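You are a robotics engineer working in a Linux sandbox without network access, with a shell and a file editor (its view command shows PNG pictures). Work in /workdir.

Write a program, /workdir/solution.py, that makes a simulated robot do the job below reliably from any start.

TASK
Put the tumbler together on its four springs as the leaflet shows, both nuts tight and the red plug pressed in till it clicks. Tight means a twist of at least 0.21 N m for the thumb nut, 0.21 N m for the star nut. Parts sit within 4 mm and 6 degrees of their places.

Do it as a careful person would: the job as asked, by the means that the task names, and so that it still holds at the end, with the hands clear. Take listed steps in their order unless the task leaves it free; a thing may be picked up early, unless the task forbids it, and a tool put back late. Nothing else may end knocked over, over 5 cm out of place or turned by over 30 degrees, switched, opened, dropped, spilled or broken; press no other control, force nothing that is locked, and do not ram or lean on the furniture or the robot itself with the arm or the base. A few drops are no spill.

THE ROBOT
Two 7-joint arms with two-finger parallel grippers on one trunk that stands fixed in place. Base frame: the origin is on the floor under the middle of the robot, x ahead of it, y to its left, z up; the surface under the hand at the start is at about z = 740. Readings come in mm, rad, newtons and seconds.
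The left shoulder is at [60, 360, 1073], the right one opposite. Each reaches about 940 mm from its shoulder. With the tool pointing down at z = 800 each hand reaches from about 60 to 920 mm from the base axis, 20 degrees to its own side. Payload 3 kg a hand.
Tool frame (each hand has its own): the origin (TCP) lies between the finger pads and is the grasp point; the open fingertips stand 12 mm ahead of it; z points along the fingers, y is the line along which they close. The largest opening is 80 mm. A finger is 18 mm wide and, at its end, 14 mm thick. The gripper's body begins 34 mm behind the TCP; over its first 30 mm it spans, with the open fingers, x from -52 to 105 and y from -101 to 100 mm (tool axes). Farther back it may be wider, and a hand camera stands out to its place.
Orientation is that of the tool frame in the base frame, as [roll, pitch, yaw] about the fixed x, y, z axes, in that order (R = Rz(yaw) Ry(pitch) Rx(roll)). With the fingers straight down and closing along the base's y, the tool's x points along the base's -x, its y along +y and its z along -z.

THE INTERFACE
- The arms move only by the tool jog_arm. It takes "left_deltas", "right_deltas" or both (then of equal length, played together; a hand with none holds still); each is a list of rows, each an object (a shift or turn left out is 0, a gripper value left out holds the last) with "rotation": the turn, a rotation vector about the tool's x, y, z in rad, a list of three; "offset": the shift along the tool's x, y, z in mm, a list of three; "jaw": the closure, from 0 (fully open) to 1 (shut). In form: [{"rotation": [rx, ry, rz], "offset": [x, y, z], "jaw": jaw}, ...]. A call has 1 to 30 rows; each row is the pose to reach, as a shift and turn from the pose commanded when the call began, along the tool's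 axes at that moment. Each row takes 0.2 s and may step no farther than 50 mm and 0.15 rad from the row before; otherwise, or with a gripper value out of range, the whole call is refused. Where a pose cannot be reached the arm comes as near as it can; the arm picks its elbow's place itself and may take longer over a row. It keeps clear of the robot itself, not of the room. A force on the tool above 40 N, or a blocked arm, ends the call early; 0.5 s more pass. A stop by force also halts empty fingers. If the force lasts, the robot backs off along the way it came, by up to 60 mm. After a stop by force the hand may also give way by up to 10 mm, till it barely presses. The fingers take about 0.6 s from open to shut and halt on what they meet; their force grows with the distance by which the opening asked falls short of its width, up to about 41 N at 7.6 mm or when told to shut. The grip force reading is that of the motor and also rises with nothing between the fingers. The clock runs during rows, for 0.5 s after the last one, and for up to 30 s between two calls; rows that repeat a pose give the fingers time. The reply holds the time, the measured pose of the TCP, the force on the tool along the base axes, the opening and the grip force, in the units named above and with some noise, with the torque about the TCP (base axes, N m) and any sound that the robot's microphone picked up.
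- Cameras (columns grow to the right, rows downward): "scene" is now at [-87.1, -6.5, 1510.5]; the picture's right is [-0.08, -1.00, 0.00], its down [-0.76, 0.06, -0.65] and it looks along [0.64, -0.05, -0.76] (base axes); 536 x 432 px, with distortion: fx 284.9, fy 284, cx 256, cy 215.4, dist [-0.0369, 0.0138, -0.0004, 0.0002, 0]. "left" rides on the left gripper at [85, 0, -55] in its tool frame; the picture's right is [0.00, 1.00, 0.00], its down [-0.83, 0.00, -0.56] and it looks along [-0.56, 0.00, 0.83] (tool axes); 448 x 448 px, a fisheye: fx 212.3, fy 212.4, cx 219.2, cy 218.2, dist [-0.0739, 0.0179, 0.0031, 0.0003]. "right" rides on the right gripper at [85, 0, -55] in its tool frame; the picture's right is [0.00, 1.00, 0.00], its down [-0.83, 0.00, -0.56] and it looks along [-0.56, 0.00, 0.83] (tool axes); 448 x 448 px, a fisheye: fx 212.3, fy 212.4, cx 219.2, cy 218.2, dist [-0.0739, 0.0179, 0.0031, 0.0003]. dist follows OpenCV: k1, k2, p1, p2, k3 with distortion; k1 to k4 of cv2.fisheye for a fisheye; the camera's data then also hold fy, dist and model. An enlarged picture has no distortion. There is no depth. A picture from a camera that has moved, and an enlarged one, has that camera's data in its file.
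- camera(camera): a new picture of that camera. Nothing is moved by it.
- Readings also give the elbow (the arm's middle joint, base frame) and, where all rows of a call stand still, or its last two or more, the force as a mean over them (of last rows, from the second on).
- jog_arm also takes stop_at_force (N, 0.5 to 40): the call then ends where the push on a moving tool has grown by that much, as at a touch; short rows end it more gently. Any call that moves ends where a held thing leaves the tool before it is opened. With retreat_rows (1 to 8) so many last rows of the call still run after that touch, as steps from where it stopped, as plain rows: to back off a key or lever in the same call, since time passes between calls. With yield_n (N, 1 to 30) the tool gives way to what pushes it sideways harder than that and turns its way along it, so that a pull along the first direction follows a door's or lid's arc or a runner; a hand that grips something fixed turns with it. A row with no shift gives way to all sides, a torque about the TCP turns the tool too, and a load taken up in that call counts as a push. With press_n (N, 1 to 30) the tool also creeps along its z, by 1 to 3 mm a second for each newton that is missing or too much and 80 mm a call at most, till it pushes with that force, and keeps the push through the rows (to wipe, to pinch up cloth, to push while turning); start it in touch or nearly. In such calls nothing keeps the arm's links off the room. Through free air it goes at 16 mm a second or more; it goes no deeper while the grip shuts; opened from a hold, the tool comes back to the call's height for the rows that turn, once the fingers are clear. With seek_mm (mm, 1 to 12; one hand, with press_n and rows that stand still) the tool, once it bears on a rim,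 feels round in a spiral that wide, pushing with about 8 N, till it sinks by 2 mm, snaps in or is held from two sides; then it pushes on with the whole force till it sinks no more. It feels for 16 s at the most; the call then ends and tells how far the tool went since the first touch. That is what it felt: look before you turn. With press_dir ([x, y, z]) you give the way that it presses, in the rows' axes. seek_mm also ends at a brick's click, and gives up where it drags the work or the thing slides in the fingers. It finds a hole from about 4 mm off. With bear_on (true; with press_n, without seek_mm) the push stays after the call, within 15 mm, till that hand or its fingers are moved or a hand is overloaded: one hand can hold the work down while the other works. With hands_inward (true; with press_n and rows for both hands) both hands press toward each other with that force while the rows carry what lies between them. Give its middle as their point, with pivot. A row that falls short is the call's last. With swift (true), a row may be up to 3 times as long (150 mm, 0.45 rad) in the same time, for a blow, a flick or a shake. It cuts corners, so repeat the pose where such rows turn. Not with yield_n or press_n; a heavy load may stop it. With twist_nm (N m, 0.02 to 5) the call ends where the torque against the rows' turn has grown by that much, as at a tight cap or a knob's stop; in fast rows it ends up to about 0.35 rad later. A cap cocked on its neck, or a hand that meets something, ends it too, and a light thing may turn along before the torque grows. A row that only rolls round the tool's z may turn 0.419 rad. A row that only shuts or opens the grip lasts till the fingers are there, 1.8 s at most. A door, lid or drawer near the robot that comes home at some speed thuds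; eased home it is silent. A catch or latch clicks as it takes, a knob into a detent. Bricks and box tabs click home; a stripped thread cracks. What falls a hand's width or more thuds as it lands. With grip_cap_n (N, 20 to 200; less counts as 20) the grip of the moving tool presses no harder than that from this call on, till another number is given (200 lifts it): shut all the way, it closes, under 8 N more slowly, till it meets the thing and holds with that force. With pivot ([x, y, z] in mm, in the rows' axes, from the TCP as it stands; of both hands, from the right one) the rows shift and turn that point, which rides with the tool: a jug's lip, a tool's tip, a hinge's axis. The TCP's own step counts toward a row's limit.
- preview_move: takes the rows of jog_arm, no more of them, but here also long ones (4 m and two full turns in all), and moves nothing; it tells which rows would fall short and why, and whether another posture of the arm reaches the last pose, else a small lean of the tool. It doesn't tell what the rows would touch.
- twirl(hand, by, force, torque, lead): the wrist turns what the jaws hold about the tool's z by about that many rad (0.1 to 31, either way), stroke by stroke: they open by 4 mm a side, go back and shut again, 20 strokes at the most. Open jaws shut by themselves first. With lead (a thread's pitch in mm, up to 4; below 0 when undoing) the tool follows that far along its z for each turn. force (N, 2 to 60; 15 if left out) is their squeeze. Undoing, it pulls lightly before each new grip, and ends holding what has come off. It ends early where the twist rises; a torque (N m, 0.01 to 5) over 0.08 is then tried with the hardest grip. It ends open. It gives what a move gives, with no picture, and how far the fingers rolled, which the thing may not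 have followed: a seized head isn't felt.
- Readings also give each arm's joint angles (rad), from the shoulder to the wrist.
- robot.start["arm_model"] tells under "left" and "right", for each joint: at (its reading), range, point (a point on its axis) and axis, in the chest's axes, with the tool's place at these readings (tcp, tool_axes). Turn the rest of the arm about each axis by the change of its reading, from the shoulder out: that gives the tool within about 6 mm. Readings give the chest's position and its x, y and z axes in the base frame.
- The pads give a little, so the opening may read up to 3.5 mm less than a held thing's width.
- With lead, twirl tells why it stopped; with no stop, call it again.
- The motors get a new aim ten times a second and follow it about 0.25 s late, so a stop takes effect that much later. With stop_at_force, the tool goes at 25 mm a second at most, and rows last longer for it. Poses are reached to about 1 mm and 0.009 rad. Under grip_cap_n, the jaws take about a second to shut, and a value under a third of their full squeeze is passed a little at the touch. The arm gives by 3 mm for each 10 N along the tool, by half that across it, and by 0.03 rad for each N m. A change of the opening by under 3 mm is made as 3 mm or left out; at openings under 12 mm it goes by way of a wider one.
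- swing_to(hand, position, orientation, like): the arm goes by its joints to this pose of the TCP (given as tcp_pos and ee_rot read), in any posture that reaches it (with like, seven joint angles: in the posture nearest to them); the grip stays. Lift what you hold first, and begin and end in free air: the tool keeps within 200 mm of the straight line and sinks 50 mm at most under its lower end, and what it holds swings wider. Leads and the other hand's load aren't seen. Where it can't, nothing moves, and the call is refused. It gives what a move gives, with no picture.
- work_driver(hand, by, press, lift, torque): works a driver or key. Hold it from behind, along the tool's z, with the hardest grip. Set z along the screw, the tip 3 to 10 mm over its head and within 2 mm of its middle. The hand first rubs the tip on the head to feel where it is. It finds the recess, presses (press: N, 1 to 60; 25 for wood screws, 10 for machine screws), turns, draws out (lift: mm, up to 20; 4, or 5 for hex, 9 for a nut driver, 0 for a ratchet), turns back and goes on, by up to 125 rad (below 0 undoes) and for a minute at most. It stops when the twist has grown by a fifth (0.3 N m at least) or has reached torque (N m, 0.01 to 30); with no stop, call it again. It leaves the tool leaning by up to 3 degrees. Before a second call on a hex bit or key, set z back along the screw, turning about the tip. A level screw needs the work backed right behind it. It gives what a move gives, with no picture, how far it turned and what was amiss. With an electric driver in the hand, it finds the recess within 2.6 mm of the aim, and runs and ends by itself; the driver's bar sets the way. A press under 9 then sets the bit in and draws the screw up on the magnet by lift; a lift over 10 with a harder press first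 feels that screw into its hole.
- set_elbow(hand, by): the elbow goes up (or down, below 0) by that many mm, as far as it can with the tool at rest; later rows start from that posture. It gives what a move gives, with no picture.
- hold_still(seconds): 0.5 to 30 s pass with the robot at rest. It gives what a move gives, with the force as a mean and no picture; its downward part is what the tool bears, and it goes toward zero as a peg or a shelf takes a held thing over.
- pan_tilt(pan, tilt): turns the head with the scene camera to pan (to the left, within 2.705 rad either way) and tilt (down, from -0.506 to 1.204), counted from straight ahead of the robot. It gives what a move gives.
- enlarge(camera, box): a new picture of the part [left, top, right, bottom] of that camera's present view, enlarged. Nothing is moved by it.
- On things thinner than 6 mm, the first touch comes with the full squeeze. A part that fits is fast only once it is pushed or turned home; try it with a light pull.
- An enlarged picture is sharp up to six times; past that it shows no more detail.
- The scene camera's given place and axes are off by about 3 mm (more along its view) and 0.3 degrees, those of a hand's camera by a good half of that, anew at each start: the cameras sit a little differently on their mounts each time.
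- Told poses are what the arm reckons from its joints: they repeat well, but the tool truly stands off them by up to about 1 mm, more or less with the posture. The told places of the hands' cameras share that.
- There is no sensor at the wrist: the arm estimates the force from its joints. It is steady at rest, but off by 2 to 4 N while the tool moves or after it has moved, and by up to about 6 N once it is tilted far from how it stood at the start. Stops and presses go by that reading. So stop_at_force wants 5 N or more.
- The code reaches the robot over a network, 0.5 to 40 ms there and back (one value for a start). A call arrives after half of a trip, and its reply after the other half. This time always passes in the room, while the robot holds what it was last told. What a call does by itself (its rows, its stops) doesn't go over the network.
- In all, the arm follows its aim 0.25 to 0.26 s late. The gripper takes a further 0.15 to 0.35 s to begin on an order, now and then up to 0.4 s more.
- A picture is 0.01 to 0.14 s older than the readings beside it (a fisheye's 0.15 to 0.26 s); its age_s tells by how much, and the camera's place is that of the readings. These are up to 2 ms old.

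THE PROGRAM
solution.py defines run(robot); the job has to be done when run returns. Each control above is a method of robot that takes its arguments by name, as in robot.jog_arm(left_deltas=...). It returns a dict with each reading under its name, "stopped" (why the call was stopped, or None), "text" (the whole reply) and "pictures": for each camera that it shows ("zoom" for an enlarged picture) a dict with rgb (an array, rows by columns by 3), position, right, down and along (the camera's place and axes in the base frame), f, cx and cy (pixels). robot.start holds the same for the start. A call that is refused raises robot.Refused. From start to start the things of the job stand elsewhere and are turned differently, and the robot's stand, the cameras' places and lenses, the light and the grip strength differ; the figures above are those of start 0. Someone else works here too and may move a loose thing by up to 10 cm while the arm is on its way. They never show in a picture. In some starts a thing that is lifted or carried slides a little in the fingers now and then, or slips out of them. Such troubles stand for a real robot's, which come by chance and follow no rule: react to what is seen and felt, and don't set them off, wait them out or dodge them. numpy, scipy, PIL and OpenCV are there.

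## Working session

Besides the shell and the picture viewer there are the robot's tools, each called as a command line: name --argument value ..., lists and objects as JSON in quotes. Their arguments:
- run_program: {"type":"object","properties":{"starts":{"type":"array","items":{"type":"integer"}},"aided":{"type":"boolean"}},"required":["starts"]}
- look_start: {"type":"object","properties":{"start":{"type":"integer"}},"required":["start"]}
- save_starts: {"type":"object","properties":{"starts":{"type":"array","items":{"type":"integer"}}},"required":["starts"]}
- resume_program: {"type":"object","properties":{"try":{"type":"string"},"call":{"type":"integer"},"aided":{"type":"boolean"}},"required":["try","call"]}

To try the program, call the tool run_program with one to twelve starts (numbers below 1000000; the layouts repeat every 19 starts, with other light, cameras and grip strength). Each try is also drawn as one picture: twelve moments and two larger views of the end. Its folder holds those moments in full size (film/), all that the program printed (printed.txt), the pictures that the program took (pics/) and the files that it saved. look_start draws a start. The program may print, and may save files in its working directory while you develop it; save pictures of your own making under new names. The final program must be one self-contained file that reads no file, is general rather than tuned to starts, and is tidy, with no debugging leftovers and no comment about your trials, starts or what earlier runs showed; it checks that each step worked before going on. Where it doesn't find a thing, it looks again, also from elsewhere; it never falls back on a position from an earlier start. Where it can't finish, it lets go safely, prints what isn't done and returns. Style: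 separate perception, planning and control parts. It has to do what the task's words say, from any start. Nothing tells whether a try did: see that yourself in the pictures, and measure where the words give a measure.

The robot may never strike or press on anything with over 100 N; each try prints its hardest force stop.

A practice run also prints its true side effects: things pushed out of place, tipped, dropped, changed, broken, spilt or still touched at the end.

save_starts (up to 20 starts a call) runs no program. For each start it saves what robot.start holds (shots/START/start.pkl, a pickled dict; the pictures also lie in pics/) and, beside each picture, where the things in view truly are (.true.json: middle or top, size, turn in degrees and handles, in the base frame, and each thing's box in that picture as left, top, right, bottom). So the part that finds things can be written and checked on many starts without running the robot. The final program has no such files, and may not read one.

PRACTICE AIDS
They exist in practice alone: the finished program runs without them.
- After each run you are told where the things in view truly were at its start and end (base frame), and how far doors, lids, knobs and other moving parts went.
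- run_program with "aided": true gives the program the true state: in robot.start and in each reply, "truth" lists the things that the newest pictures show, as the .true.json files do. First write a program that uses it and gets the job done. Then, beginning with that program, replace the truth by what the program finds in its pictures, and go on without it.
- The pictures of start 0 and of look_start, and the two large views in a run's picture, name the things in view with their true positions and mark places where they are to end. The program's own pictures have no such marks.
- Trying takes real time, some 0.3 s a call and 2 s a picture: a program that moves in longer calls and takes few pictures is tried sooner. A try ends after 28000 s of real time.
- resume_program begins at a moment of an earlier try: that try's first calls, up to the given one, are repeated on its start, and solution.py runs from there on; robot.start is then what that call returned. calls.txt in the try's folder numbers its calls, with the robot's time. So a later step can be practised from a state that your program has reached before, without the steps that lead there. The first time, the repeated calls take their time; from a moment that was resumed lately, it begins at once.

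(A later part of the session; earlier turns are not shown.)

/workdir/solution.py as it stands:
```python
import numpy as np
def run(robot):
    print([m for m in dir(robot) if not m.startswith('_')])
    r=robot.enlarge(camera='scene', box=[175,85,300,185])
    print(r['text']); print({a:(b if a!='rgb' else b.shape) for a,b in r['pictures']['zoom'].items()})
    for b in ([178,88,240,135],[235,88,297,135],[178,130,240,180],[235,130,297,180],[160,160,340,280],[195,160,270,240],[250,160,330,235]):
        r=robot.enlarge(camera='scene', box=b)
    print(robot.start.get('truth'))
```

View /workdir/pics/a.png

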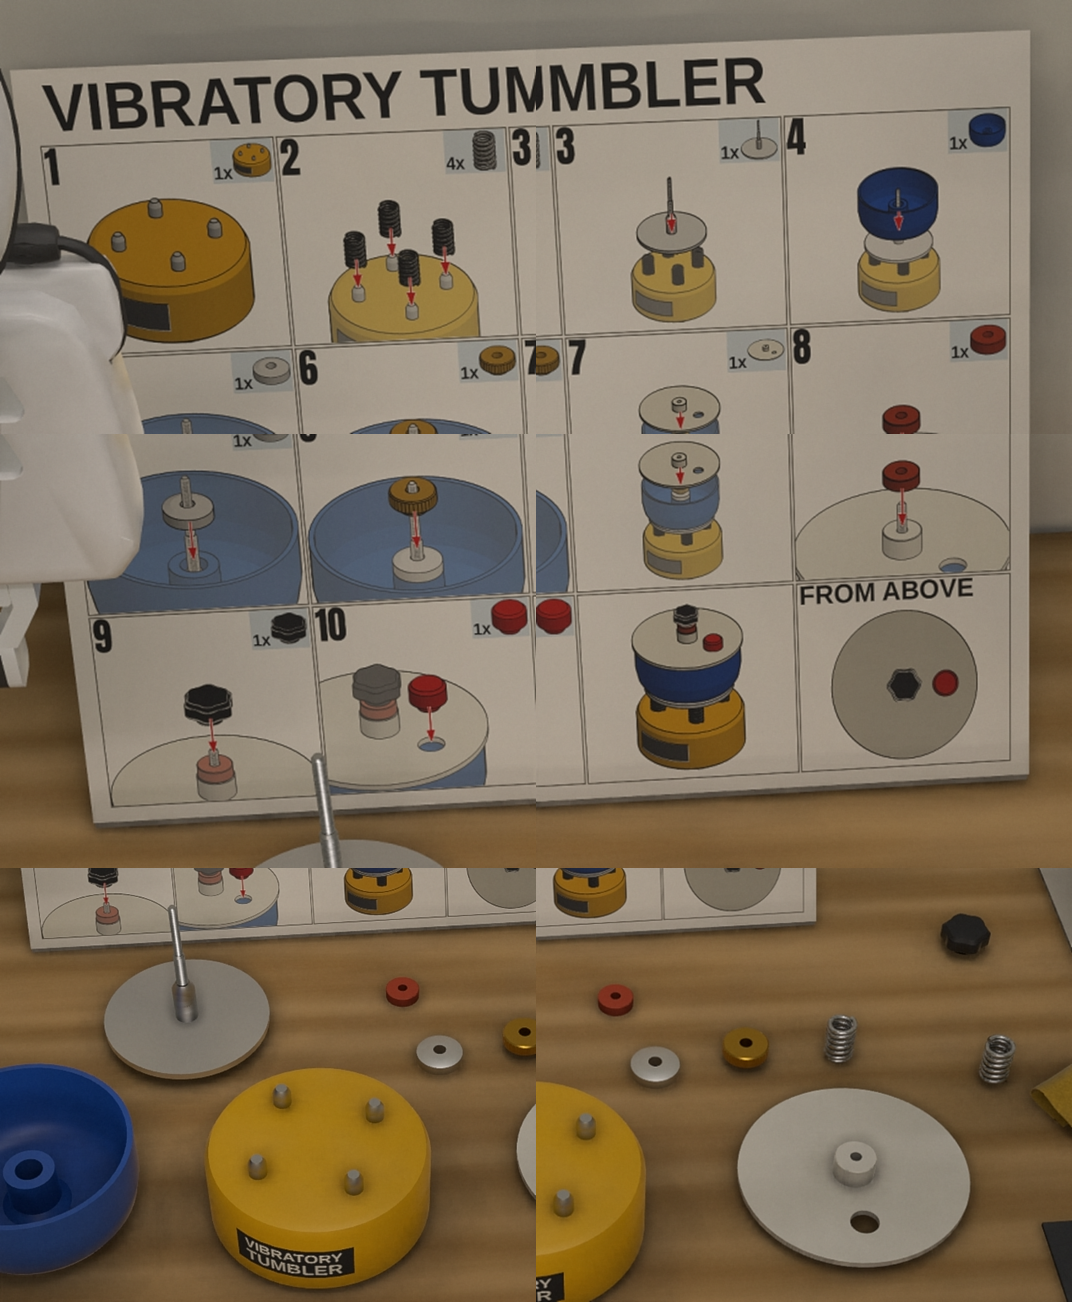

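View /workdir/pics/b.png

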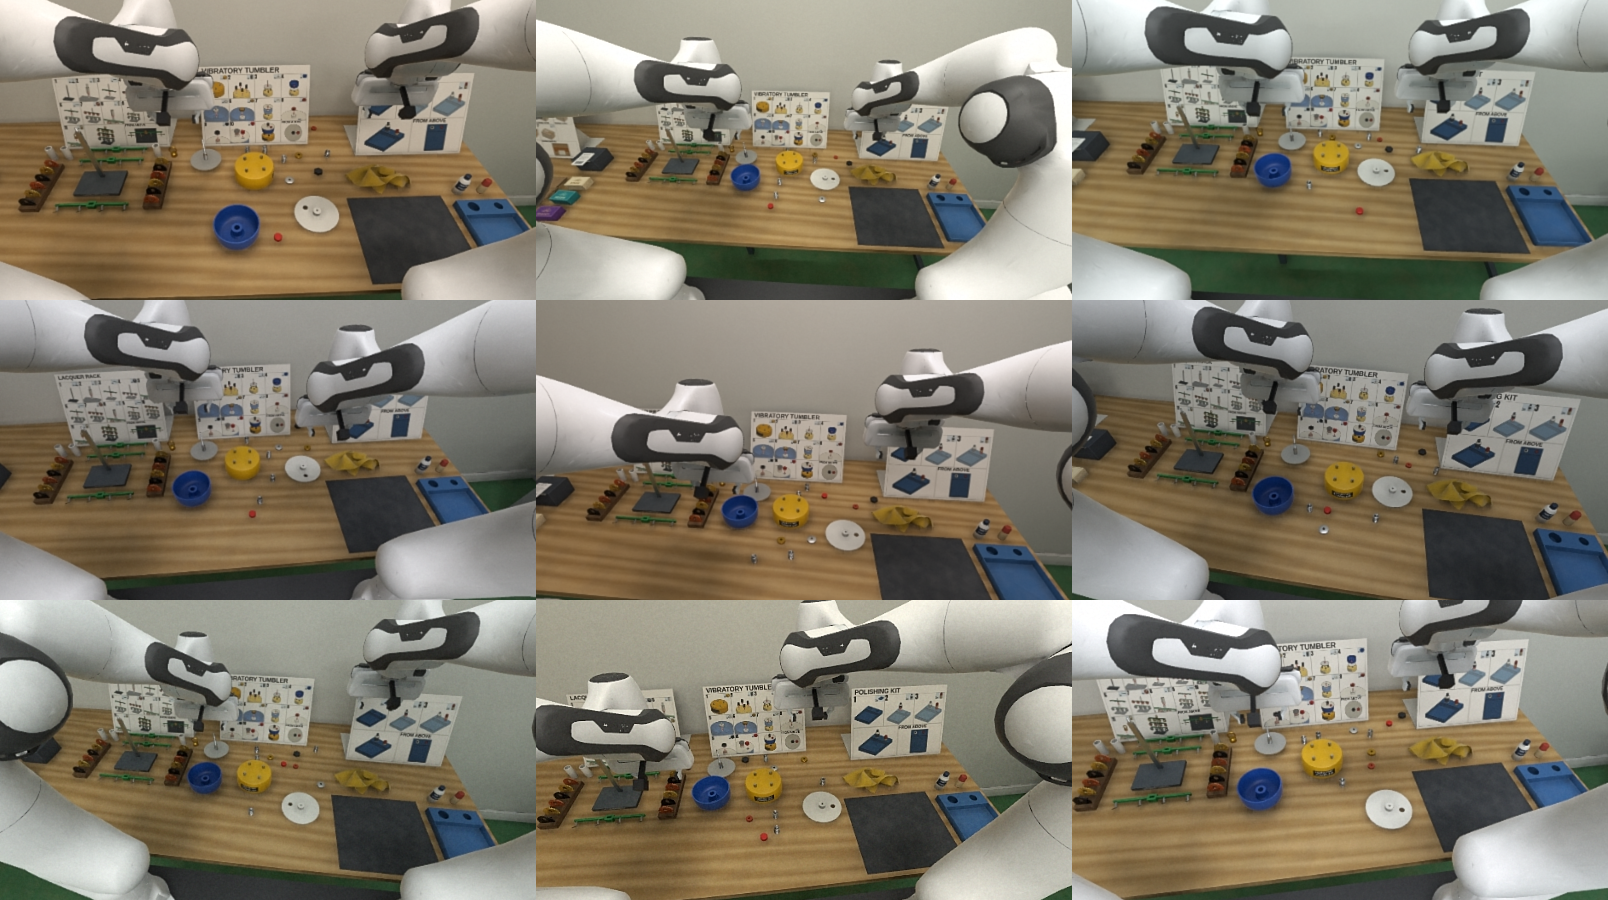

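View /workdir/pics/c.png

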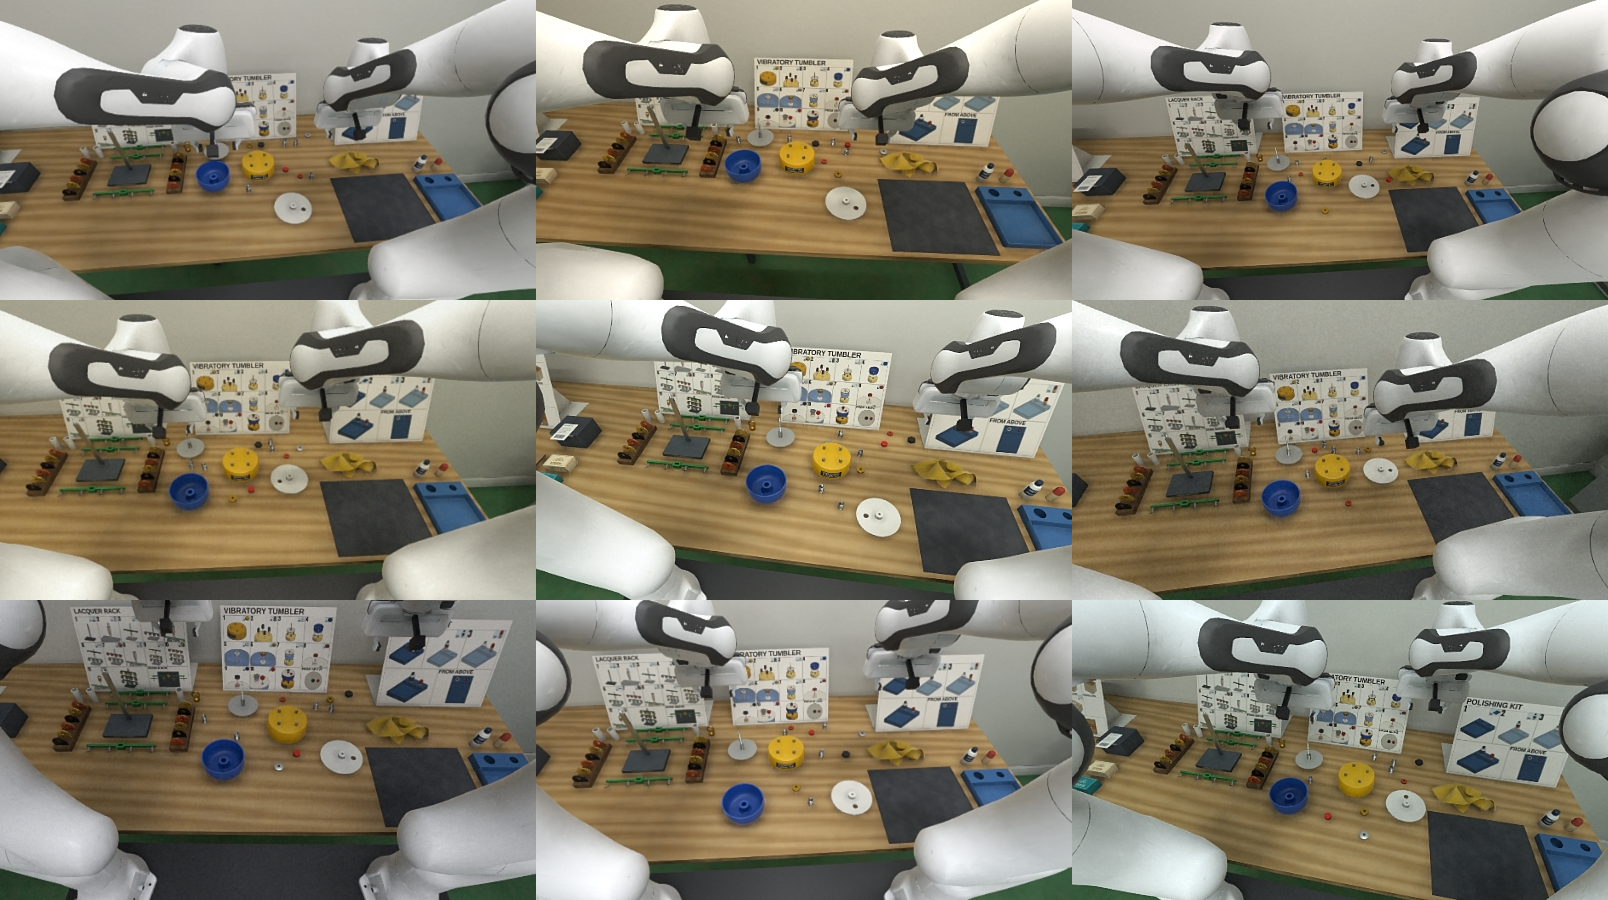

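```bash
mkdir -p /workdir/dev; cd /workdir; cat > dev/lib0.py <<'EOF'
import numpy as np, pickle, time
from scipy.spatial.transform import Rotation as Rot
def down(yaw=0.0):
    """fingers down; yaw 0: camera on the robot's side, closing along y"""
    return Rot.from_euler('z',yaw).as_matrix()@np.diag([-1.,1,-1])
class Bot:
    def __init__(s,robot):
        s.r=robot; s.last=robot.start; s.cmd={}
        for h in('left','right'): s.sync(h)
        s.n=0
    def sync(s,h): s.cmd[h]=s.pose(h)
    def pose(s,h): return np.array(s.last[h+'_tcp_pos'],float),Rot.from_euler('xyz',s.last[h+'_ee_rot']).as_matrix()
    def call(s,name,**k):
        t=time.time()
        r=getattr(s.r,name)(**k); s.n+=1
        if 'left_tcp_pos' in r: s.last=r
        s.dt=time.time()-t
        return r
    def rows(s,h,p,R,step=40,astep=0.14,jaw=None,n=None):
        p0,R0=s.cmd[h]
        d=R0.T@(p-p0); rv=Rot.from_matrix(R0.T@R).as_rotvec()
        n=n or max(1,int(np.ceil(max(np.linalg.norm(d)/step,np.linalg.norm(rv)/astep))))
        rows=[dict(offset=(d*(i+1)/n).tolist(),rotation=(rv*(i+1)/n).tolist()) for i in range(n)]
        if jaw is not None:
            for r in rows: r['jaw']=jaw
        return rows
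    def move(s,h,p=None,R=None,step=40,astep=0.14,jaw=None,hold=0,quiet=False,**k):
        p=s.cmd[h][0] if p is None else np.array(p,float); R=s.cmd[h][1] if R is None else R
        while True:
            rows=s.rows(h,p,R,step,astep,jaw)
            last=len(rows)+hold<=30
            rows=rows+[rows[-1]]*hold if last else rows[:20]
            r=s.call('jog_arm',**{h+'_deltas':rows},**k)
            p0,R0=s.cmd[h]
            s.cmd[h]=(p0+R0@np.array(rows[-1]['offset']),R0@Rot.from_rotvec(rows[-1]['rotation']).as_matrix())
            if r['stopped'] or 'press_n' in k or 'yield_n' in k: s.sync(h); break
            if last: break
        if not quiet: s.show(h,'move')
        return r
    def grip(s,h,gap,n=1,**k):
        r=s.call('jog_arm',**{h+'_deltas':[dict(jaw=float(np.clip(1-gap/80,0,1)))]*n},**k); s.show(h,'grip'); return r
    def show(s,h,tag=''):
        r=s.last; p,R=s.pose(h)
        e=Rot.from_matrix(R@s.cmd[h][1].T).as_rotvec()
        print(f"#{s.n} {tag} {h} t={r['clock']:.1f} p={np.round(p,1)} err={np.round(p-s.cmd[h][0],1)} {np.round(e,3)} F={r[h+'_force']} T={r[h+'_torque']} gap={r[h+'_finger_gap']} gf={r[h+'_grip_force']} stop={r['stopped']} {extra(r)} dt={s.dt:.1f}")
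    def zoom(s,cam,P,half):
        pic=s.call('camera',camera=cam)['pictures'][cam]
        u=project(pic,np.array([P],float))[0]
        return s.call('enlarge',camera=cam,box=[int(u[0]-half),int(u[1]-half),int(u[0]+half),int(u[1]+half)])['pictures']['zoom']
def extra(r):
    keys=('clock','left_','right_','chest','head')
    return ' | '.join(l for l in r['text'].split('\n') if l and not l.startswith(keys))
def project(pic,P):
    d=np.asarray(P,float)-pic['position']
    x,y,z=d@np.array(pic['right']),d@np.array(pic['down']),d@np.array(pic['along'])
    m=pic.get('model'); fy=pic.get('fy',pic['f'])
    if m=='fisheye':
        r=np.hypot(x,y)+1e-9; t=np.arctan2(r,z); k=pic['dist']
        td=t*(1+k[0]*t**2+k[1]*t**4+k[2]*t**6+k[3]*t**8); a,b=td*x/r,td*y/r
    else:
        a,b=x/z,y/z
        if m:
            k1,k2,p1,p2,k3=pic['dist']; r2=a*a+b*b; g=1+k1*r2+k2*r2**2+k3*r2**3
            a,b=a*g+2*p1*a*b+p2*(r2+2*a*a),b*g+p1*(r2+2*b*b)+2*p2*a*b
    return np.stack([pic['f']*a+pic['cx'],fy*b+pic['cy']],-1)
def truth(r,name):
    return [t for t in r['truth'] if t['name']==name]
EOF
cat > dev/e1.py <<'EOF'
def run(robot):
    b=Bot(robot)
    T=lambda n:np.array(truth(robot.start,n)[0]['centre'])
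    r=b.move('right',[450,-250,950],down(0))
    print(r['text']); print(list(r['pictures'].keys())); print(r.keys())
    for n,off,half in (('tumbler lid',[-60,0,800],110),('filler plug',[-20,0,770],40),('thumb nut',[-40,0,790],40),('clamp washer',[-20,-30,830],40),('rubber washer',[-40,-60,800],40),('star nut',[-40,0,790],40)):
        P=T(n)
        p=np.array([P[0]+off[0],P[1]+off[1],off[2]])
        b.move('right',[*b.cmd['right'][0][:2],900])
        b.move('right',[p[0],p[1],900])
        b.move('right',p)
        z=b.zoom('right',P,half)
        print({a:(c if a!='rgb' else c.shape) for a,c in z.items()})
    b.move('right',[*b.cmd['right'][0][:2],950])
    b.move('right',[450,-300,950])
    P=T('shaker plate')
    b.move('left',[P[0]-20,P[1],900],down(0))
    b.zoom('left',P,100)
    b.zoom('left',T('tumbler base'),100)
    b.move('left',[500,165,900],down(0))
    b.zoom('left',T('tumbler bowl'),100)
    b.move('left',[P[0],P[1],900],down(0))
    b.move('left',[P[0],P[1],835],down(0))
    b.grip('left',0)
    b.move('left',[P[0],P[1],1000])
    b.move('left',[600,0,1100])
    b.move('right',[600,-150,880],down(np.pi/2))
    b.zoom('right',[600,0,1020],100)
    b.call('camera',camera='scene')
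EOF
cat dev/lib0.py dev/e1.py > solution.py
```

```text
(no output)
```

run_program --starts '[0]' --aided true

```text
start 0: the program crashed; ended at 28 s after 38 calls; force stops 0; side effects: none; picture: runs/003_start0/film.png
truly, at the start (base frame, mm): tumbler base middle [539.0, -16.0, 776.0], turned -107.0 degrees; coil spring middle [377.0, 72.0, 755.0], turned 113.0 degrees; coil spring middle [346.0, -108.0, 755.0], turned 156.0 degrees; coil spring middle [669.0, -228.0, 755.0], turned 125.0 degrees; coil spring middle [641.0, -326.0, 755.0], turned -132.0 degrees; shaker plate middle [708.0, 69.0, 796.0], turned -100.0 degrees; tumbler bowl middle [555.0, 165.0, 770.0], turned -90.0 degrees; clamp washer middle [664.0, -106.0, 744.0], turned -64.0 degrees; tumbler lid middle [559.0, -217.0, 751.0], turned 179.0 degrees; rubber washer middle [730.0, -86.0, 744.0], turned -168.0 degrees; thumb nut middle [671.0, -166.0, 747.0], turned 42.0 degrees; star nut middle [768.0, -335.0, 749.0], turned -111.0 degrees; filler plug middle [405.0, -178.0, 749.0], turned 134.0 degrees; gold fan pendant middle [577.0, 325.0, 770.0], turned -90.0 degrees; black fan pendant middle [541.0, 325.0, 770.0], turned -90.0 degrees; copper fan pendant middle [613.0, 325.0, 770.0], turned -90.0 degrees
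truly, at the end (base frame, mm): tumbler base middle [539.0, -16.0, 776.0], turned -107.0 degrees; coil spring middle [377.0, 72.0, 755.0], turned 113.0 degrees; coil spring middle [346.0, -108.0, 755.0], turned 156.0 degrees; coil spring middle [669.0, -228.0, 755.0], turned 125.0 degrees; coil spring middle [641.0, -326.0, 755.0], turned -132.0 degrees; shaker plate middle [708.0, 69.0, 796.0], turned -100.0 degrees; tumbler bowl middle [555.0, 165.0, 770.0], turned -90.0 degrees; clamp washer middle [664.0, -106.0, 744.0], turned -64.0 degrees; tumbler lid middle [559.0, -217.0, 751.0], turned 179.0 degrees; rubber washer middle [730.0, -86.0, 744.0], turned -168.0 degrees; thumb nut middle [671.0, -166.0, 747.0], turned 42.0 degrees; star nut middle [768.0, -335.0, 749.0], turned -111.0 degrees; filler plug middle [405.0, -178.0, 749.0], turned 134.0 degrees; leaflet middle [894.0, -25.0, 873.0], turned -90.0 degrees; eye nut middle [750.0, 295.0, 764.0], turned -90.0 degrees; gold fan pendant middle [685.0, 325.0, 770.0], turned -90.0 degrees
001] F=[0.0, -1.1, 0.0] T=[0.1, -0.12, 0.01] gap=80.0 gf=0.0 stop=None right joints allow a turn about the tool's z of: [2.269, -4.538] dt=1.2
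#28 move right t=21.4 p=[ 727.7 -334.1  899.3] err=[-0.3  0.9 -0.7] [0.004 0.001 0.004] F=[1.4, -0.6, 0.6] T=[-0.06, 0.02, -0.08] gap=80.0 gf=0.1 stop=None right joints allow a turn about the tool's z of: [2.443, -4.189] dt=1.7
#29 move right t=22.5 p=[ 728.7 -334.7  791.2] err=[0.7 0.3 1.2] [ 0.001 -0.002 -0.   ] F=[0.6, -0.5, 1.7] T=[0.04, 0.07, 0.05] gap=80.0 gf=0.1 stop=None right joints allow a turn about the tool's z of: [2.443, -4.189] dt=1.0
{'position': array([ 642.8, -334.4,  845.1]), 'right': array([-1.6e-03,  1.0e+00, -2.0e-04]), 'down': array([0.8269, 0.0013, 0.5624]), 'along': array([ 5.624e-01,  8.000e-04, -8.269e-01]), 'f': 1009.6, 'cx': 230.4, 'cy': -123.4, 'age_s': 0.253, 'rgb': (448, 448, 3)}
#32 move right t=23.9 p=[ 727.9 -334.9  949.6] err=[-0.1  0.1 -0.4] [ 0.001 -0.    -0.   ] F=[0.8, -0.9, -1.6] T=[0.1, 0.07, -0.1] gap=80.0 gf=0.0 stop=None right joints allow a turn about the tool's z of: [2.094, -4.189] dt=1.0
#33 move right t=26.0 p=[ 449.6 -299.9  949.3] err=[-0.4  0.1 -0.7] [-0.001 -0.005  0.001] F=[0.3, -0.1, 0.1] T=[-0.02, 0.03, 0.23] gap=80.0 gf=0.2 stop=None right joints allow a turn about the tool's z of: [2.618, -3.84] dt=1.3
#34 move left t=27.8 p=[688.   68.9 899.5] err=[ 0.  -0.1 -0.5] [0.002 0.002 0.001] F=[-0.4, 0.2, -0.1] T=[-0.1, -0.07, 0.12] gap=80.0 gf=0.1 stop=None left joints allow a turn about the tool's z of: [4.538, -2.094] dt=1.5
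Traceback (most recent call last):
  File "solution.py", line 86, in run
    b.zoom('left',T('tumbler base'),100)
    ~~~~~~^^^^^^^^^^^^^^^^^^^^^^^^^^^^^^
  File "solution.py", line 49, in zoom
    return s.call('enlarge',camera=cam,box=[int(u[0]-half),int(u[1]-half),int(u[0]+half),int(u[1]+half)])['pictures']['zoom']
           ~~~~~~^^^^^^^^^^^^^^^^^^^^^^^^^^^^^^^^^^^^^^^^^^^^^^^^^^^^^^^^^^^^^^^^^^^^^^^^^^^^^^^^^^^^^^^^
  File "solution.py", line 15, in call
    r=getattr(s.r,name)(**k); s.n+=1
Refused: -58 is not a number from 0 to 448
```

```bash
cd /workdir; cut -c1-260 runs/003_start0/printed.txt | head -50; ls runs/003_start0/pics | grep png | tr '\n' ' '
cat > dev/mont.py <<'EOF'
import sys
from PIL import Image, ImageDraw
def mont(files,out,cols=3,scale=1.0,labels=None):
    ims=[Image.open(f).convert('RGB') if isinstance(f,str) else Image.fromarray(f) for f in files]
    ims=[i.resize((int(i.size[0]*scale),int(i.size[1]*scale)),Image.LANCZOS) for i in ims]
    W=max(i.size[0] for i in ims);H=max(i.size[1] for i in ims)
    o=Image.new('RGB',(cols*W,((len(ims)+cols-1)//cols)*H))
    d=ImageDraw.Draw(o)
    for k,i in enumerate(ims):
        o.paste(i,((k%cols)*W,(k//cols)*H))
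        t=labels[k] if labels else (files[k].split('/')[-1] if isinstance(files[k],str) else str(k))
        d.text(((k%cols)*W+2,(k//cols)*H+2),t,fill=(0,255,0))
    o.save(out)
if __name__=='__main__':
    mont(sys.argv[3:],'/workdir/pics/m.png',int(sys.argv[1]),float(sys.argv[2]))
EOF
python3 dev/mont.py 4 1 runs/003_start0/pics/*zoom.png
```

```text
#1 move right t=1.3 p=[ 450.1 -250.   949.9] err=[ 0.1  0.  -0.1] [-0.002 -0.004  0.001] F=[1.1, -1.8, 0.8] T=[0.33, 0.03, 0.01] gap=80.0 gf=0.0 stop=None right joints allow a turn about the tool's z of: [1.92, -4.014] dt=1.4
clock: 1.3
left_tcp_pos: [572.5, 199.8, 1016.7]
left_ee_rot: [3.142, 0.0, -3.141]
left_force: [-0.9, -1.2, 0.9]
left_torque: [0.1, -0.04, 0.03]
left_finger_gap: 80.0
left_grip_force: 0.1
left_joint angles: [0.211, 0.03, 0.093, 2.182, -0.003, 0.932, 0.305]
left_elbow: [148.0, 333.1, 1385.9]
right_tcp_pos: [450.1, -250.0, 949.9]
right_ee_rot: [-3.14, 0.004, -3.141]
right_force: [1.1, -1.8, 0.8]
right_torque: [0.33, 0.03, 0.01]
right_finger_gap: 80.0
right_grip_force: 0.0
right_joint angles: [0.122, -0.234, 0.159, 2.681, 0.054, 0.691, 0.236]
right_elbow: [64.1, -346.0, 1399.0]
right joints allow a turn about the tool's z of: [1.92, -4.014]
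chest position: [0.2, 0.0, 1073.1]
chest axes: [[1.0, 0.0, -0.0001], [0.0, 1.0, 0.0], [0.0001, 0.0, 1.0]]
head pan, tilt: [-0.084, 0.867]
[]
dict_keys(['stopped', 'text', 'clock', 'left_tcp_pos', 'left_ee_rot', 'left_force', 'left_torque', 'left_finger_gap', 'left_grip_force', 'left_joint angles', 'left_elbow', 'right_tcp_pos', 'right_ee_rot', 'right_force', 'right_torque', 'right_finger_gap', 'rig
#2 move right t=2.3 p=[ 450.8 -250.   899.6] err=[ 0.8  0.  -0.4] [-0.  0. -0.] F=[-0.3, -1.4, 1.0] T=[0.1, -0.1, 0.04] gap=80.0 gf=0.0 stop=None right joints allow a turn about the tool's z of: [1.745, -3.84] dt=0.9
#3 move right t=3.2 p=[ 498.8 -217.1  900.1] err=[-0.2 -0.1  0.1] [-0.002  0.002 -0.   ] F=[-0.5, -0.2, -0.1] T=[0.07, -0.06, -0.2] gap=80.0 gf=0.1 stop=None right joints allow a turn about the tool's z of: [1.745, -3.84] dt=1.0
#4 move right t=4.3 p=[ 498.8 -217.   799.3] err=[-0.2  0.  -0.7] [-0.  0. -0.] F=[-0.5, -1.6, 1.1] T=[0.14, 0.22, 0.02] gap=80.0 gf=0.1 stop=None right joints allow a turn about the tool's z of: [2.618, -4.712] dt=1.2
{'position': array([ 413.1, -216.7,  853.9]), 'right': array([-1.e-03,  1.e+00,  3.e-04]), 'down': array([8.276e-01, 6.000e-04, 5.613e-01]), 'along': array([ 5.613e-01,  8.000e-04, -8.276e-01]), 'f': 236.4, 'cx': 227.3, 'cy': 55.6, 'age_s': 0.23, 'rgb': (448, 
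#7 move right t=5.5 p=[ 498.9 -217.4  899.4] err=[-0.1 -0.4 -0.6] [-0.  0. -0.] F=[0.1, -1.0, -0.6] T=[0.18, -0.14, 0.07] gap=80.0 gf=0.1 stop=None right joints allow a turn about the tool's z of: [1.745, -3.84] dt=1.1
#8 move right t=6.8 p=[ 384.9 -178.3  899.6] err=[-0.1 -0.3 -0.4] [-0.    -0.002 -0.002] F=[0.5, -1.7, 0.2] T=[0.29, -0.13, 0.09] gap=80.0 gf=0.1 stop=None right joints allow a turn about the tool's z of: [1.745, -4.189] dt=1.9
#9 move right t=8.1 p=[ 385.2 -177.9  770. ] err=[0.2 0.1 0. ] [-0.  0. -0.] F=[0.4, -0.6, 1.3] T=[0.09, -0.06, 0.08] gap=80.0 gf=0.1 stop=None right joints allow a turn about the tool's z of: [2.443, -5.061] dt=1.5
{'position': array([ 299.5, -177.7,  824.4]), 'right': array([-0.0016,  1.    , -0.    ]), 'down': array([0.8278, 0.0013, 0.5611]), 'along': array([ 0.5611,  0.0009, -0.8278]), 'f': 975.5, 'cx': 230.4, 'cy': -157.0, 'age_s': 0.248, 'rgb': (448, 448, 3)}
#12 move right t=9.5 p=[ 385.  -178.5  899.9] err=[ 0.  -0.5 -0.1] [ 0.002 -0.002 -0.   ] F=[0.5, 0.2, -0.9] T=[-0.08, 0.08, 0.04] gap=80.0 gf=0.1 stop=None right joints allow a turn about the tool's z of: [1.745, -4.189] dt=1.5
#13 move right t=11.4 p=[ 631.4 -166.   899.9] err=[ 0.4  0.  -0.1] [-0.     0.003  0.001] F=[-0.2, 0.1, 0.4] T=[0.01, -0.02, -0.1] gap=80.0 gf=0.1 stop=None right joints allow a turn about the tool's z of: [1.745, -4.538] dt=1.8
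#14 move right t=12.5 p=[ 631.  -165.4  790. ] err=[0.  0.6 0. ] [0.    0.    0.002] F=[-0.7, -1.6, 0.5] T=[0.0, 0.06, 0.05] gap=80.0 gf=0.2 stop=None right joints allow a turn about the tool's z of: [2.269, -4.538] dt=1.5
{'position': array([ 545.3, -165. ,  844.7]), 'right': array([-0.0016,  1.    ,  0.    ]), 'down': array([0.8275, 0.0013, 0.5614]), 'along': array([ 0.5614,  0.0009, -0.8275]), 'f': 1008.1, 'cx': 236.2, 'cy': -123.2, 'age_s': 0.233, 'rgb': (448, 448, 3)}
#17 move right t=13.7 p=[ 630.8 -165.8  899.8] err=[-0.2  0.2 -0.2] [ 0.    -0.002  0.001] F=[0.3, 0.0, -0.5] T=[0.1, -0.04, -0.08] gap=80.0 gf=0.1 stop=None right joints allow a turn about the tool's z of: [1.745, -4.538] dt=1.2
#18 move right t=14.6 p=[ 644.3 -136.2  900.1] err=[ 0.3 -0.2  0.1] [0.    0.    0.001] F=[1.0, 0.1, 0.0] T=[-0.18, -0.14, 0.09] gap=80.0 gf=0.0 stop=None right joints allow a turn about the tool's z of: [1.745, -4.538] dt=0.9
#19 move right t=15.5 p=[ 644.  -135.7  829.5] err=[ 0.   0.3 -0.5] [0.    0.    0.002] F=[0.3, -1.2, 0.3] T=[0.15, -0.04, 0.08] gap=80.0 gf=0.2 stop=None right joints allow a turn about the tool's z of: [2.269, -4.538] dt=0.9
{'position': array([ 558.1, -135.4,  884.2]), 'right': array([-1.7e-03,  1.0e+00,  3.0e-04]), 'down': array([0.8271, 0.0012, 0.562 ]), 'along': array([ 0.562 ,  0.0012, -0.8271]), 'f': 1104.4, 'cx': 27.6, 'cy': 167.5, 'age_s': 0.246, 'rgb': (448, 448, 3)}
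#22 move right t=16.5 p=[ 644.  -136.1  899.5] err=[ 0.  -0.1 -0.5] [0.    0.    0.001] F=[1.0, -1.0, -0.8] T=[0.15, 0.02, 0.03] gap=80.0 gf=0.0 stop=None right joints allow a turn about the tool's z of: [1.745, -4.538] dt=0.9
#23 move right t=17.4 p=[ 689.8 -145.9  899.4] err=[-0.2  0.1 -0.6] [0.    0.002 0.002] F=[0.2, -1.2, -0.4] T=[0.18, -0.13, 0.05] gap=80.0 gf=0.0 stop=None right joints allow a turn about the tool's z of: [2.269, -4.538] dt=1.6
#24 move right t=18.7 p=[ 690.1 -145.7  799.3] err=[ 0.1  0.3 -0.7] [0.    0.    0.001] F=[-0.6, -1.5, 0.2] T=[0.12, -0.08, -0.08] gap=80.0 gf=0.0 stop=None right joints allow a turn about the tool's z of: [2.269, -4.538] dt=1.3
{'position': array([ 604.2, -145.5,  854.1]), 'right': array([-1.5e-03,  1.0e+00,  5.0e-04]), 'down': array([0.8269, 0.0009, 0.5624]), 'along': array([ 0.5624,  0.0013, -0.8269]), 'f': 890.3, 'cx': -134.8, 'cy': -35.5, 'age_s': 0.258, 'rgb': (448, 448, 3)}
#27 move right t=19.9 p=[ 689.3 -146.   900.1] err=[-0.7  0.   0.1] [ 0.    -0.002  0.001] F=[0.0, -1.1, 0.0] T=[0.1, -0.12, 0.01] gap=80.0 gf=0.0 stop=None right joints allow a turn about the tool's z of: [2.269, -4.538] dt=1.2
#28 move right t=21.4 p=[ 727.7 -334.1  899.3] err=[-0.3  0.9 -0.7] [0.004 0.001 0.004] F=[1.4, -0.6, 0.6] T=[-0.06, 0.02, -0.08] gap=80.0 gf=0.1 stop=None right joints allow a turn about the tool's z of: [2.443, -4.189] dt=1.7
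#29 move right t=22.5 p=[ 728.7 -334.7  791.2] err=[0.7 0.3 1.2] [ 0.001 -0.002 -0.   ] F=[0.6, -0.5, 1.7] T=[0.04, 0.07, 0.05] gap=80.0 gf=0.1 stop=None right joints allow a turn about the tool's z of: [2.443, -4.189] dt=1.0
{'position': array([ 642.8, -334.4,  845.1]), 'right': array([-1.6e-03,  1.0e+00, -2.0e-04]), 'down': array([0.8269, 0.0013, 0.5624]), 'along': array([ 5.624e-01,  8.000e-04, -8.269e-01]), 'f': 1009.6, 'cx': 230.4, 'cy': -123.4, 'age_s': 0.253, 'rgb': (448, 44
#32 move right t=23.9 p=[ 727.9 -334.9  949.6] err=[-0.1  0.1 -0.4] [ 0.001 -0.    -0.   ] F=[0.8, -0.9, -1.6] T=[0.1, 0.07, -0.1] gap=80.0 gf=0.0 stop=None right joints allow a turn about the tool's z of: [2.094, -4.189] dt=1.0
#33 move right t=26.0 p=[ 449.6 -299.9  949.3] err=[-0.4  0.1 -0.7] [-0.001 -0.005  0.001] F=[0.3, -0.1, 0.1] T=[-0.02, 0.03, 0.23] gap=80.0 gf=0.2 stop=None right joints allow a turn about the tool's z of: [2.618, -3.84] dt=1.3
000_left.png 000_right.png 000_scene.png 005_right.png 006_zoom.png 011_right.png 012_zoom.png 017_right.png 018_zoom.png 022_right.png 023_zoom.png 028_right.png 029_zoom.png 034_right.png 035_zoom.png 040_left.png 041_zoom.png 042_left.png 
```

View /workdir/pics/m.png

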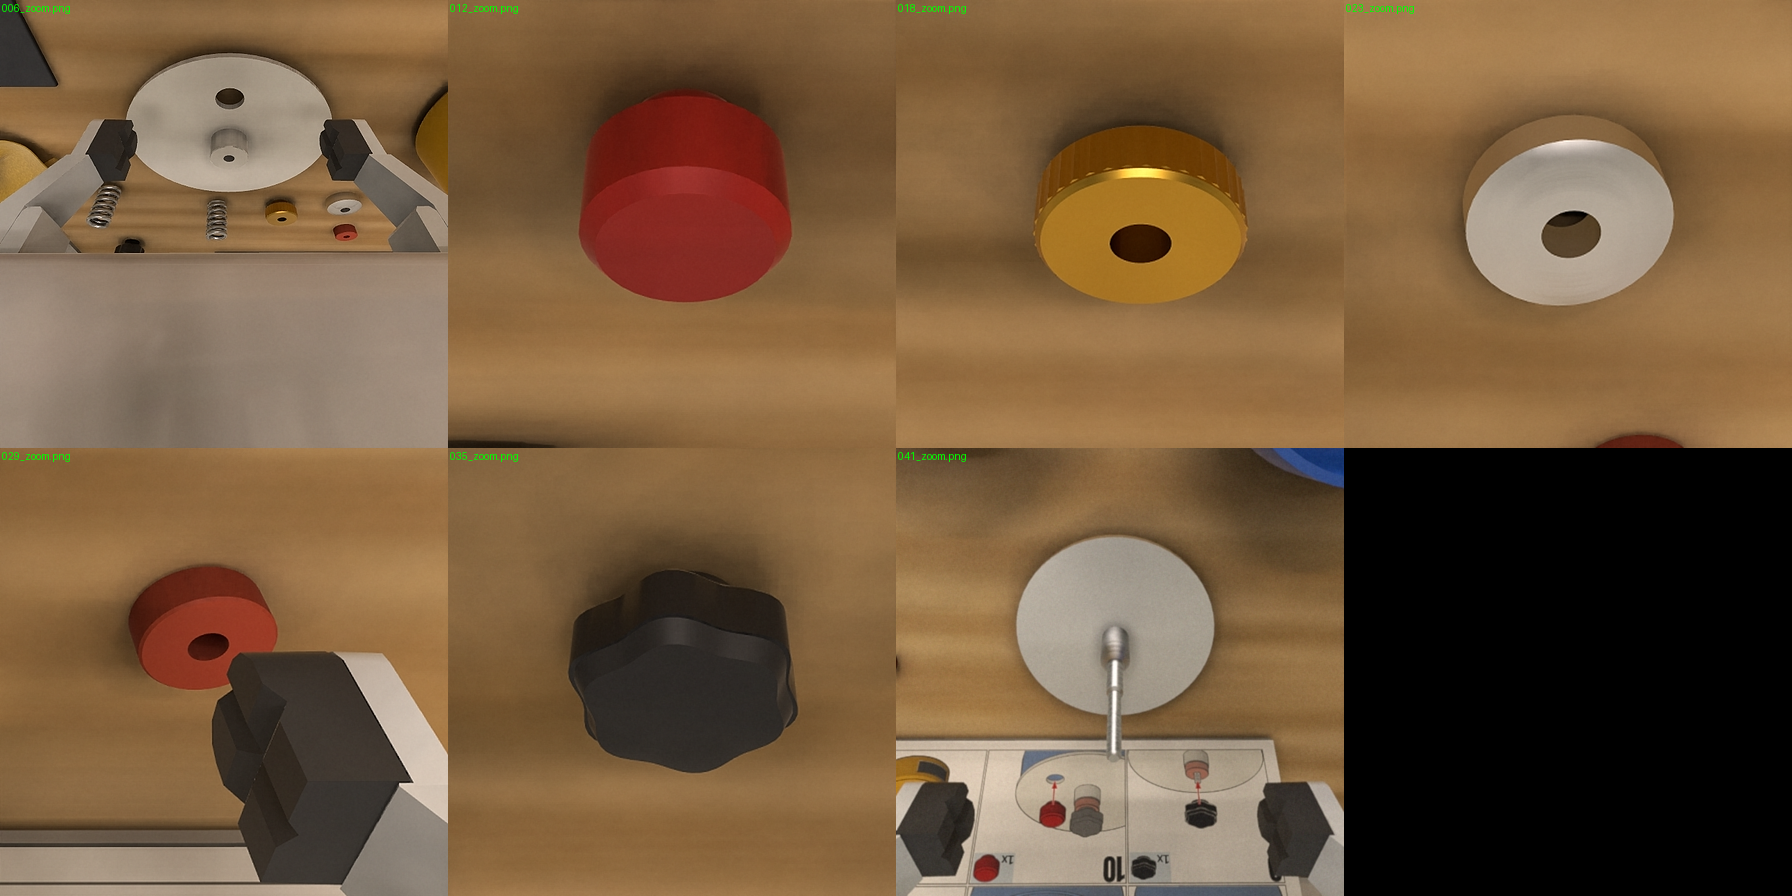

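```bash
cd /workdir; python3 - <<'EOF'
s=open('dev/lib0.py').read()
old=s[s.index("    def zoom(s"):s.index("def extra")]
new='''    def campose(s,h):
        p,R=s.pose(h)
        return dict(position=p+R@np.array([85,0,-55.]),right=R@np.array([0,1.,0]),down=R@np.array([-.8272,0,-.562]),along=R@np.array([-.562,0,.8272]),**{k:s.r.start['pictures'][h][k] for k in('f','fy','cx','cy','dist','model')})
    def zoom(s,cam,P,half,name=None):
        pic=s.campose(cam)
        u=np.clip(project(pic,np.array([P],float))[0],half,448-half)
        z=s.call('enlarge',camera=cam,box=[int(u[0]-half),int(u[1]-half),int(u[0]+half),int(u[1]+half)])['pictures']['zoom']
        if name: pickle.dump(dict(pic=z,last={k:v for k,v in s.last.items() if k!='pictures'}),open(name+'.pkl','wb'))
        return z
'''
s=s.replace(old,new).replace("keys=('clock','left_','right_','chest','head')","keys=('clock','left_','right_','chest','head','left joints','right joints')")
s+='''
def tilted(yaw,tilt):
    return down(yaw)@Rot.from_euler('y',-tilt).as_matrix()
'''
open('dev/lib0.py','w').write(s)
EOF
cat > dev/e2.py <<'EOF'
def run(robot):
    b=Bot(robot)
    T=lambda n,i=0:np.array(truth(robot.start,n)[i]['centre'])
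    S=np.array([560,60,1080.])
    R=tilted(np.pi/2,np.radians(50))
    print(R)
    def cam(dz,dist=230):
        b.move('right',S+[0,-dist,dz]-R@np.array([85,0,-55.]),R)
    cam(0,300)
    b.move('left',S,down(np.pi/2*0))
    cam(0)
    b.zoom('right',S+[0,0,20],70,'hand_x')
    b.move('left',S,down(-np.pi/2))
    b.zoom('right',S+[0,0,20],110,'hand_y')
    b.zoom('right',S+[0,0,10],50,'hand_y2')
    cam(-100)
    b.zoom('right',S+[0,0,20],110,'hand_y3')
    for n,z,gap,half,dz in (('coil spring',772,40,38,-20),('shaker plate',850,40,75,-80),('tumbler bowl',778,50,80,-20),('tumbler lid',764,50,80,-15),('clamp washer',754,50,38,-10),('thumb nut',756,50,38,-10),('star nut',761,50,38,-10),('filler plug',760,50,38,-10)):
        P=T(n); nm=n.split()[-1] if n[0]!='t' or 'tumbler' in n else 'thumb'
        cam(dz,330)
        b.move('left',[P[0],P[1],950],down(-np.pi/2*0),jaw=1-gap/80)
        b.move('left',[P[0],P[1],z+25])
        b.move('left',[P[0],P[1],z],step=10,stop_at_force=8)
        b.grip('left',0,grip_cap_n=20)
        b.move('left',[P[0],P[1],950])
        b.move('left',S,down(-np.pi/2))
        cam(dz)
        b.zoom('right',S+[0,0,dz],half,nm+'_side')
        if nm=='plate':
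            cam(-20); b.zoom('right',S+[0,0,-30],38,'rod_side')
        cam(dz-100)
        b.zoom('right',S+[0,0,dz],half,nm+'_under')
        cam(dz,330)
        b.move('left',[P[0],P[1],950],down(0))
        b.move('left',[P[0],P[1],z+15])
        b.move('left',[P[0],P[1],z],step=10,stop_at_force=8)
        b.grip('left',gap)
        b.move('left',[P[0],P[1],950])
    b.move('left',[500,165,900],down(0),jaw=0)
    b.zoom('left',T('tumbler bowl'),100,'bowl_top')
    b.move('left',[520,-16,900],down(0))
    b.zoom('left',T('tumbler base')+[0,0,25],100,'base_top')
    b.move('left',[400,-16,900],down(0))
    b.move('left',[400,-16,790],down(0))
    b.zoom('left',T('tumbler base')+[0,0,25],70,'base_side')
EOF
cat dev/lib0.py dev/e2.py > solution.py
```

```text
(no output)
```

run_program --starts '[0]' --aided true

```text
start 0: the program ran to its end; ended at 212 s after 154 calls; force stops 3, the hardest at 41 N; side effects: none; picture: runs/004_start0/film.png
truly, at the start (base frame, mm): tumbler base middle [539.0, -16.0, 776.0], turned -107.0 degrees; coil spring middle [377.0, 72.0, 755.0], turned 113.0 degrees; coil spring middle [346.0, -108.0, 755.0], turned 156.0 degrees; coil spring middle [669.0, -228.0, 755.0], turned 125.0 degrees; coil spring middle [641.0, -326.0, 755.0], turned -132.0 degrees; shaker plate middle [708.0, 69.0, 796.0], turned -100.0 degrees; tumbler bowl middle [555.0, 165.0, 770.0], turned -90.0 degrees; clamp washer middle [664.0, -106.0, 744.0], turned -64.0 degrees; tumbler lid middle [559.0, -217.0, 751.0], turned 179.0 degrees; rubber washer middle [730.0, -86.0, 744.0], turned -168.0 degrees; thumb nut middle [671.0, -166.0, 747.0], turned 42.0 degrees; star nut middle [768.0, -335.0, 749.0], turned -111.0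 degrees; filler plug middle [405.0, -178.0, 749.0], turned 134.0 degrees; gold fan pendant middle [577.0, 325.0, 770.0], turned -90.0 degrees; black fan pendant middle [541.0, 325.0, 770.0], turned -90.0 degrees; copper fan pendant middle [613.0, 325.0, 770.0], turned -90.0 degrees
truly, at the end (base frame, mm): tumbler base middle [539.0, -16.0, 776.0], turned -107.0 degrees; coil spring middle [377.0, 72.0, 755.0], turned 113.0 degrees; coil spring middle [346.0, -108.0, 755.0], turned 156.0 degrees; coil spring middle [673.0, -227.0, 755.0], turned 123.0 degrees; coil spring middle [641.0, -326.0, 755.0], turned -132.0 degrees; shaker plate middle [708.0, 69.0, 796.0], turned -103.0 degrees; tumbler bowl middle [555.0, 165.0, 770.0], turned -90.0 degrees; clamp washer middle [666.0, -103.0, 744.0], turned -63.0 degrees; tumbler lid middle [592.0, -234.0, 751.0], turned 176.0 degrees; rubber washer middle [730.0, -86.0, 744.0], turned -168.0 degrees; thumb nut middle [670.0, -160.0, 747.0], turned 23.0 degrees; star nut middle [768.0, -335.0, 749.0], turned -111.0 degrees; filler plug middle [405.0, -178.0, 749.0], turned 134.0 degrees; copper fan pendant middle [505.0, 325.0, 770.0], turned -90.0 degrees; black fan pendant middle [541.0, 325.0, 770.0], turned -90.0 degrees; gold fan pendant middle [577.0, 325.0, 770.0], turned -90.0 degrees
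est at 41 N dt=3.2
#138 move right t=192.9 p=[ 558.9 -172.9 1198.3] err=[ -1.1 -99.7  98.5] [-0.001  0.001 -0.003] F=[0.7, -1.8, -1.0] T=[0.19, 0.06, -0.11] gap=80.0 gf=0.0 stop=None stops so far: 3, the hardest at 41 N dt=1.8
#140 move right t=194.1 p=[ 559.4 -173.4 1098.8] err=[  -0.6 -100.2   99. ] [ 0.003 -0.001 -0.001] F=[1.5, -1.1, 0.7] T=[-0.08, 0.0, 0.03] gap=80.0 gf=0.2 stop=None stops so far: 3, the hardest at 41 N dt=1.2
#142 move right t=195.4 p=[ 558.6 -273.9 1198.6] err=[  -1.4 -100.7   98.8] [ 0.     0.001 -0.002] F=[1.5, -1.7, 0.7] T=[-0.06, 0.2, -0.02] gap=80.0 gf=0.1 stop=None stops so far: 3, the hardest at 41 N dt=1.4
#143 move left t=198.3 p=[301.6 -14.3 957.6] err=[-103.4  163.7    7.6] [-0.004 -0.004  0.03 ] F=[1.2, 0.0, -0.7] T=[0.02, 0.08, 0.16] gap=0.0 gf=5.7 stop=None stops so far: 3, the hardest at 41 N dt=3.0
#144 move left t=199.8 p=[301.8 -13.9 782.9] err=[-103.2  164.1    7.9] [-0.004 -0.002  0.027] F=[-1.0, -0.9, 0.6] T=[0.12, -0.19, 0.02] gap=0.0 gf=5.9 stop=None stops so far: 3, the hardest at 41 N dt=2.0
#145 move left t=201.0 p=[302.  -14.4 767.5] err=[-103.   163.6    7.5] [-0.006 -0.002  0.025] F=[-1.0, 0.8, 0.2] T=[-0.04, -0.16, 0.13] gap=0.0 gf=5.4 stop=None stops so far: 3, the hardest at 41 N dt=1.1
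#146 grip left t=202.3 p=[301.9 -14.4 767.4] err=[-103.1  163.6    7.4] [-0.006 -0.002  0.025] F=[-1.0, 0.7, 0.2] T=[-0.02, -0.17, 0.15] gap=50.2 gf=0.1 stop=None stops so far: 3, the hardest at 41 N dt=1.4
#147 move left t=203.8 p=[301.7 -14.  957.4] err=[-103.3  164.     7.4] [-0.006 -0.003  0.025] F=[-1.1, -0.2, -1.0] T=[0.04, -0.3, 0.16] gap=50.2 gf=0.1 stop=None stops so far: 3, the hardest at 41 N dt=2.1
#148 move left t=206.9 p=[389.3 330.2 906.8] err=[-110.7  165.2    6.8] [-0.006 -0.003  0.025] F=[-0.8, 0.4, 0.1] T=[0.01, -0.2, 0.08] gap=80.0 gf=0.1 stop=None stops so far: 3, the hardest at 41 N dt=2.3
#150 move left t=209.2 p=[413.2 151.  907.2] err=[-106.8  167.     7.2] [-0.006 -0.003  0.025] F=[-0.2, -0.5, 1.2] T=[0.07, -0.18, 0.09] gap=80.0 gf=0.1 stop=None stops so far: 3, the hardest at 41 N dt=2.6
#152 move left t=211.1 p=[292.9 147.2 907.5] err=[-107.1  163.2    7.5] [-0.006 -0.003  0.025] F=[0.5, -0.2, 0.0] T=[0.13, 0.02, 0.07] gap=80.0 gf=0.0 stop=None stops so far: 3, the hardest at 41 N dt=1.4
#153 move left t=212.2 p=[293.2 146.7 797. ] err=[-106.8  162.7    7. ] [-0.002  0.002  0.025] F=[-0.9, -0.5, 0.4] T=[0.15, -0.14, 0.04] gap=80.0 gf=0.0 stop=None stops so far: 3, the hardest at 41 N dt=1.1
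```

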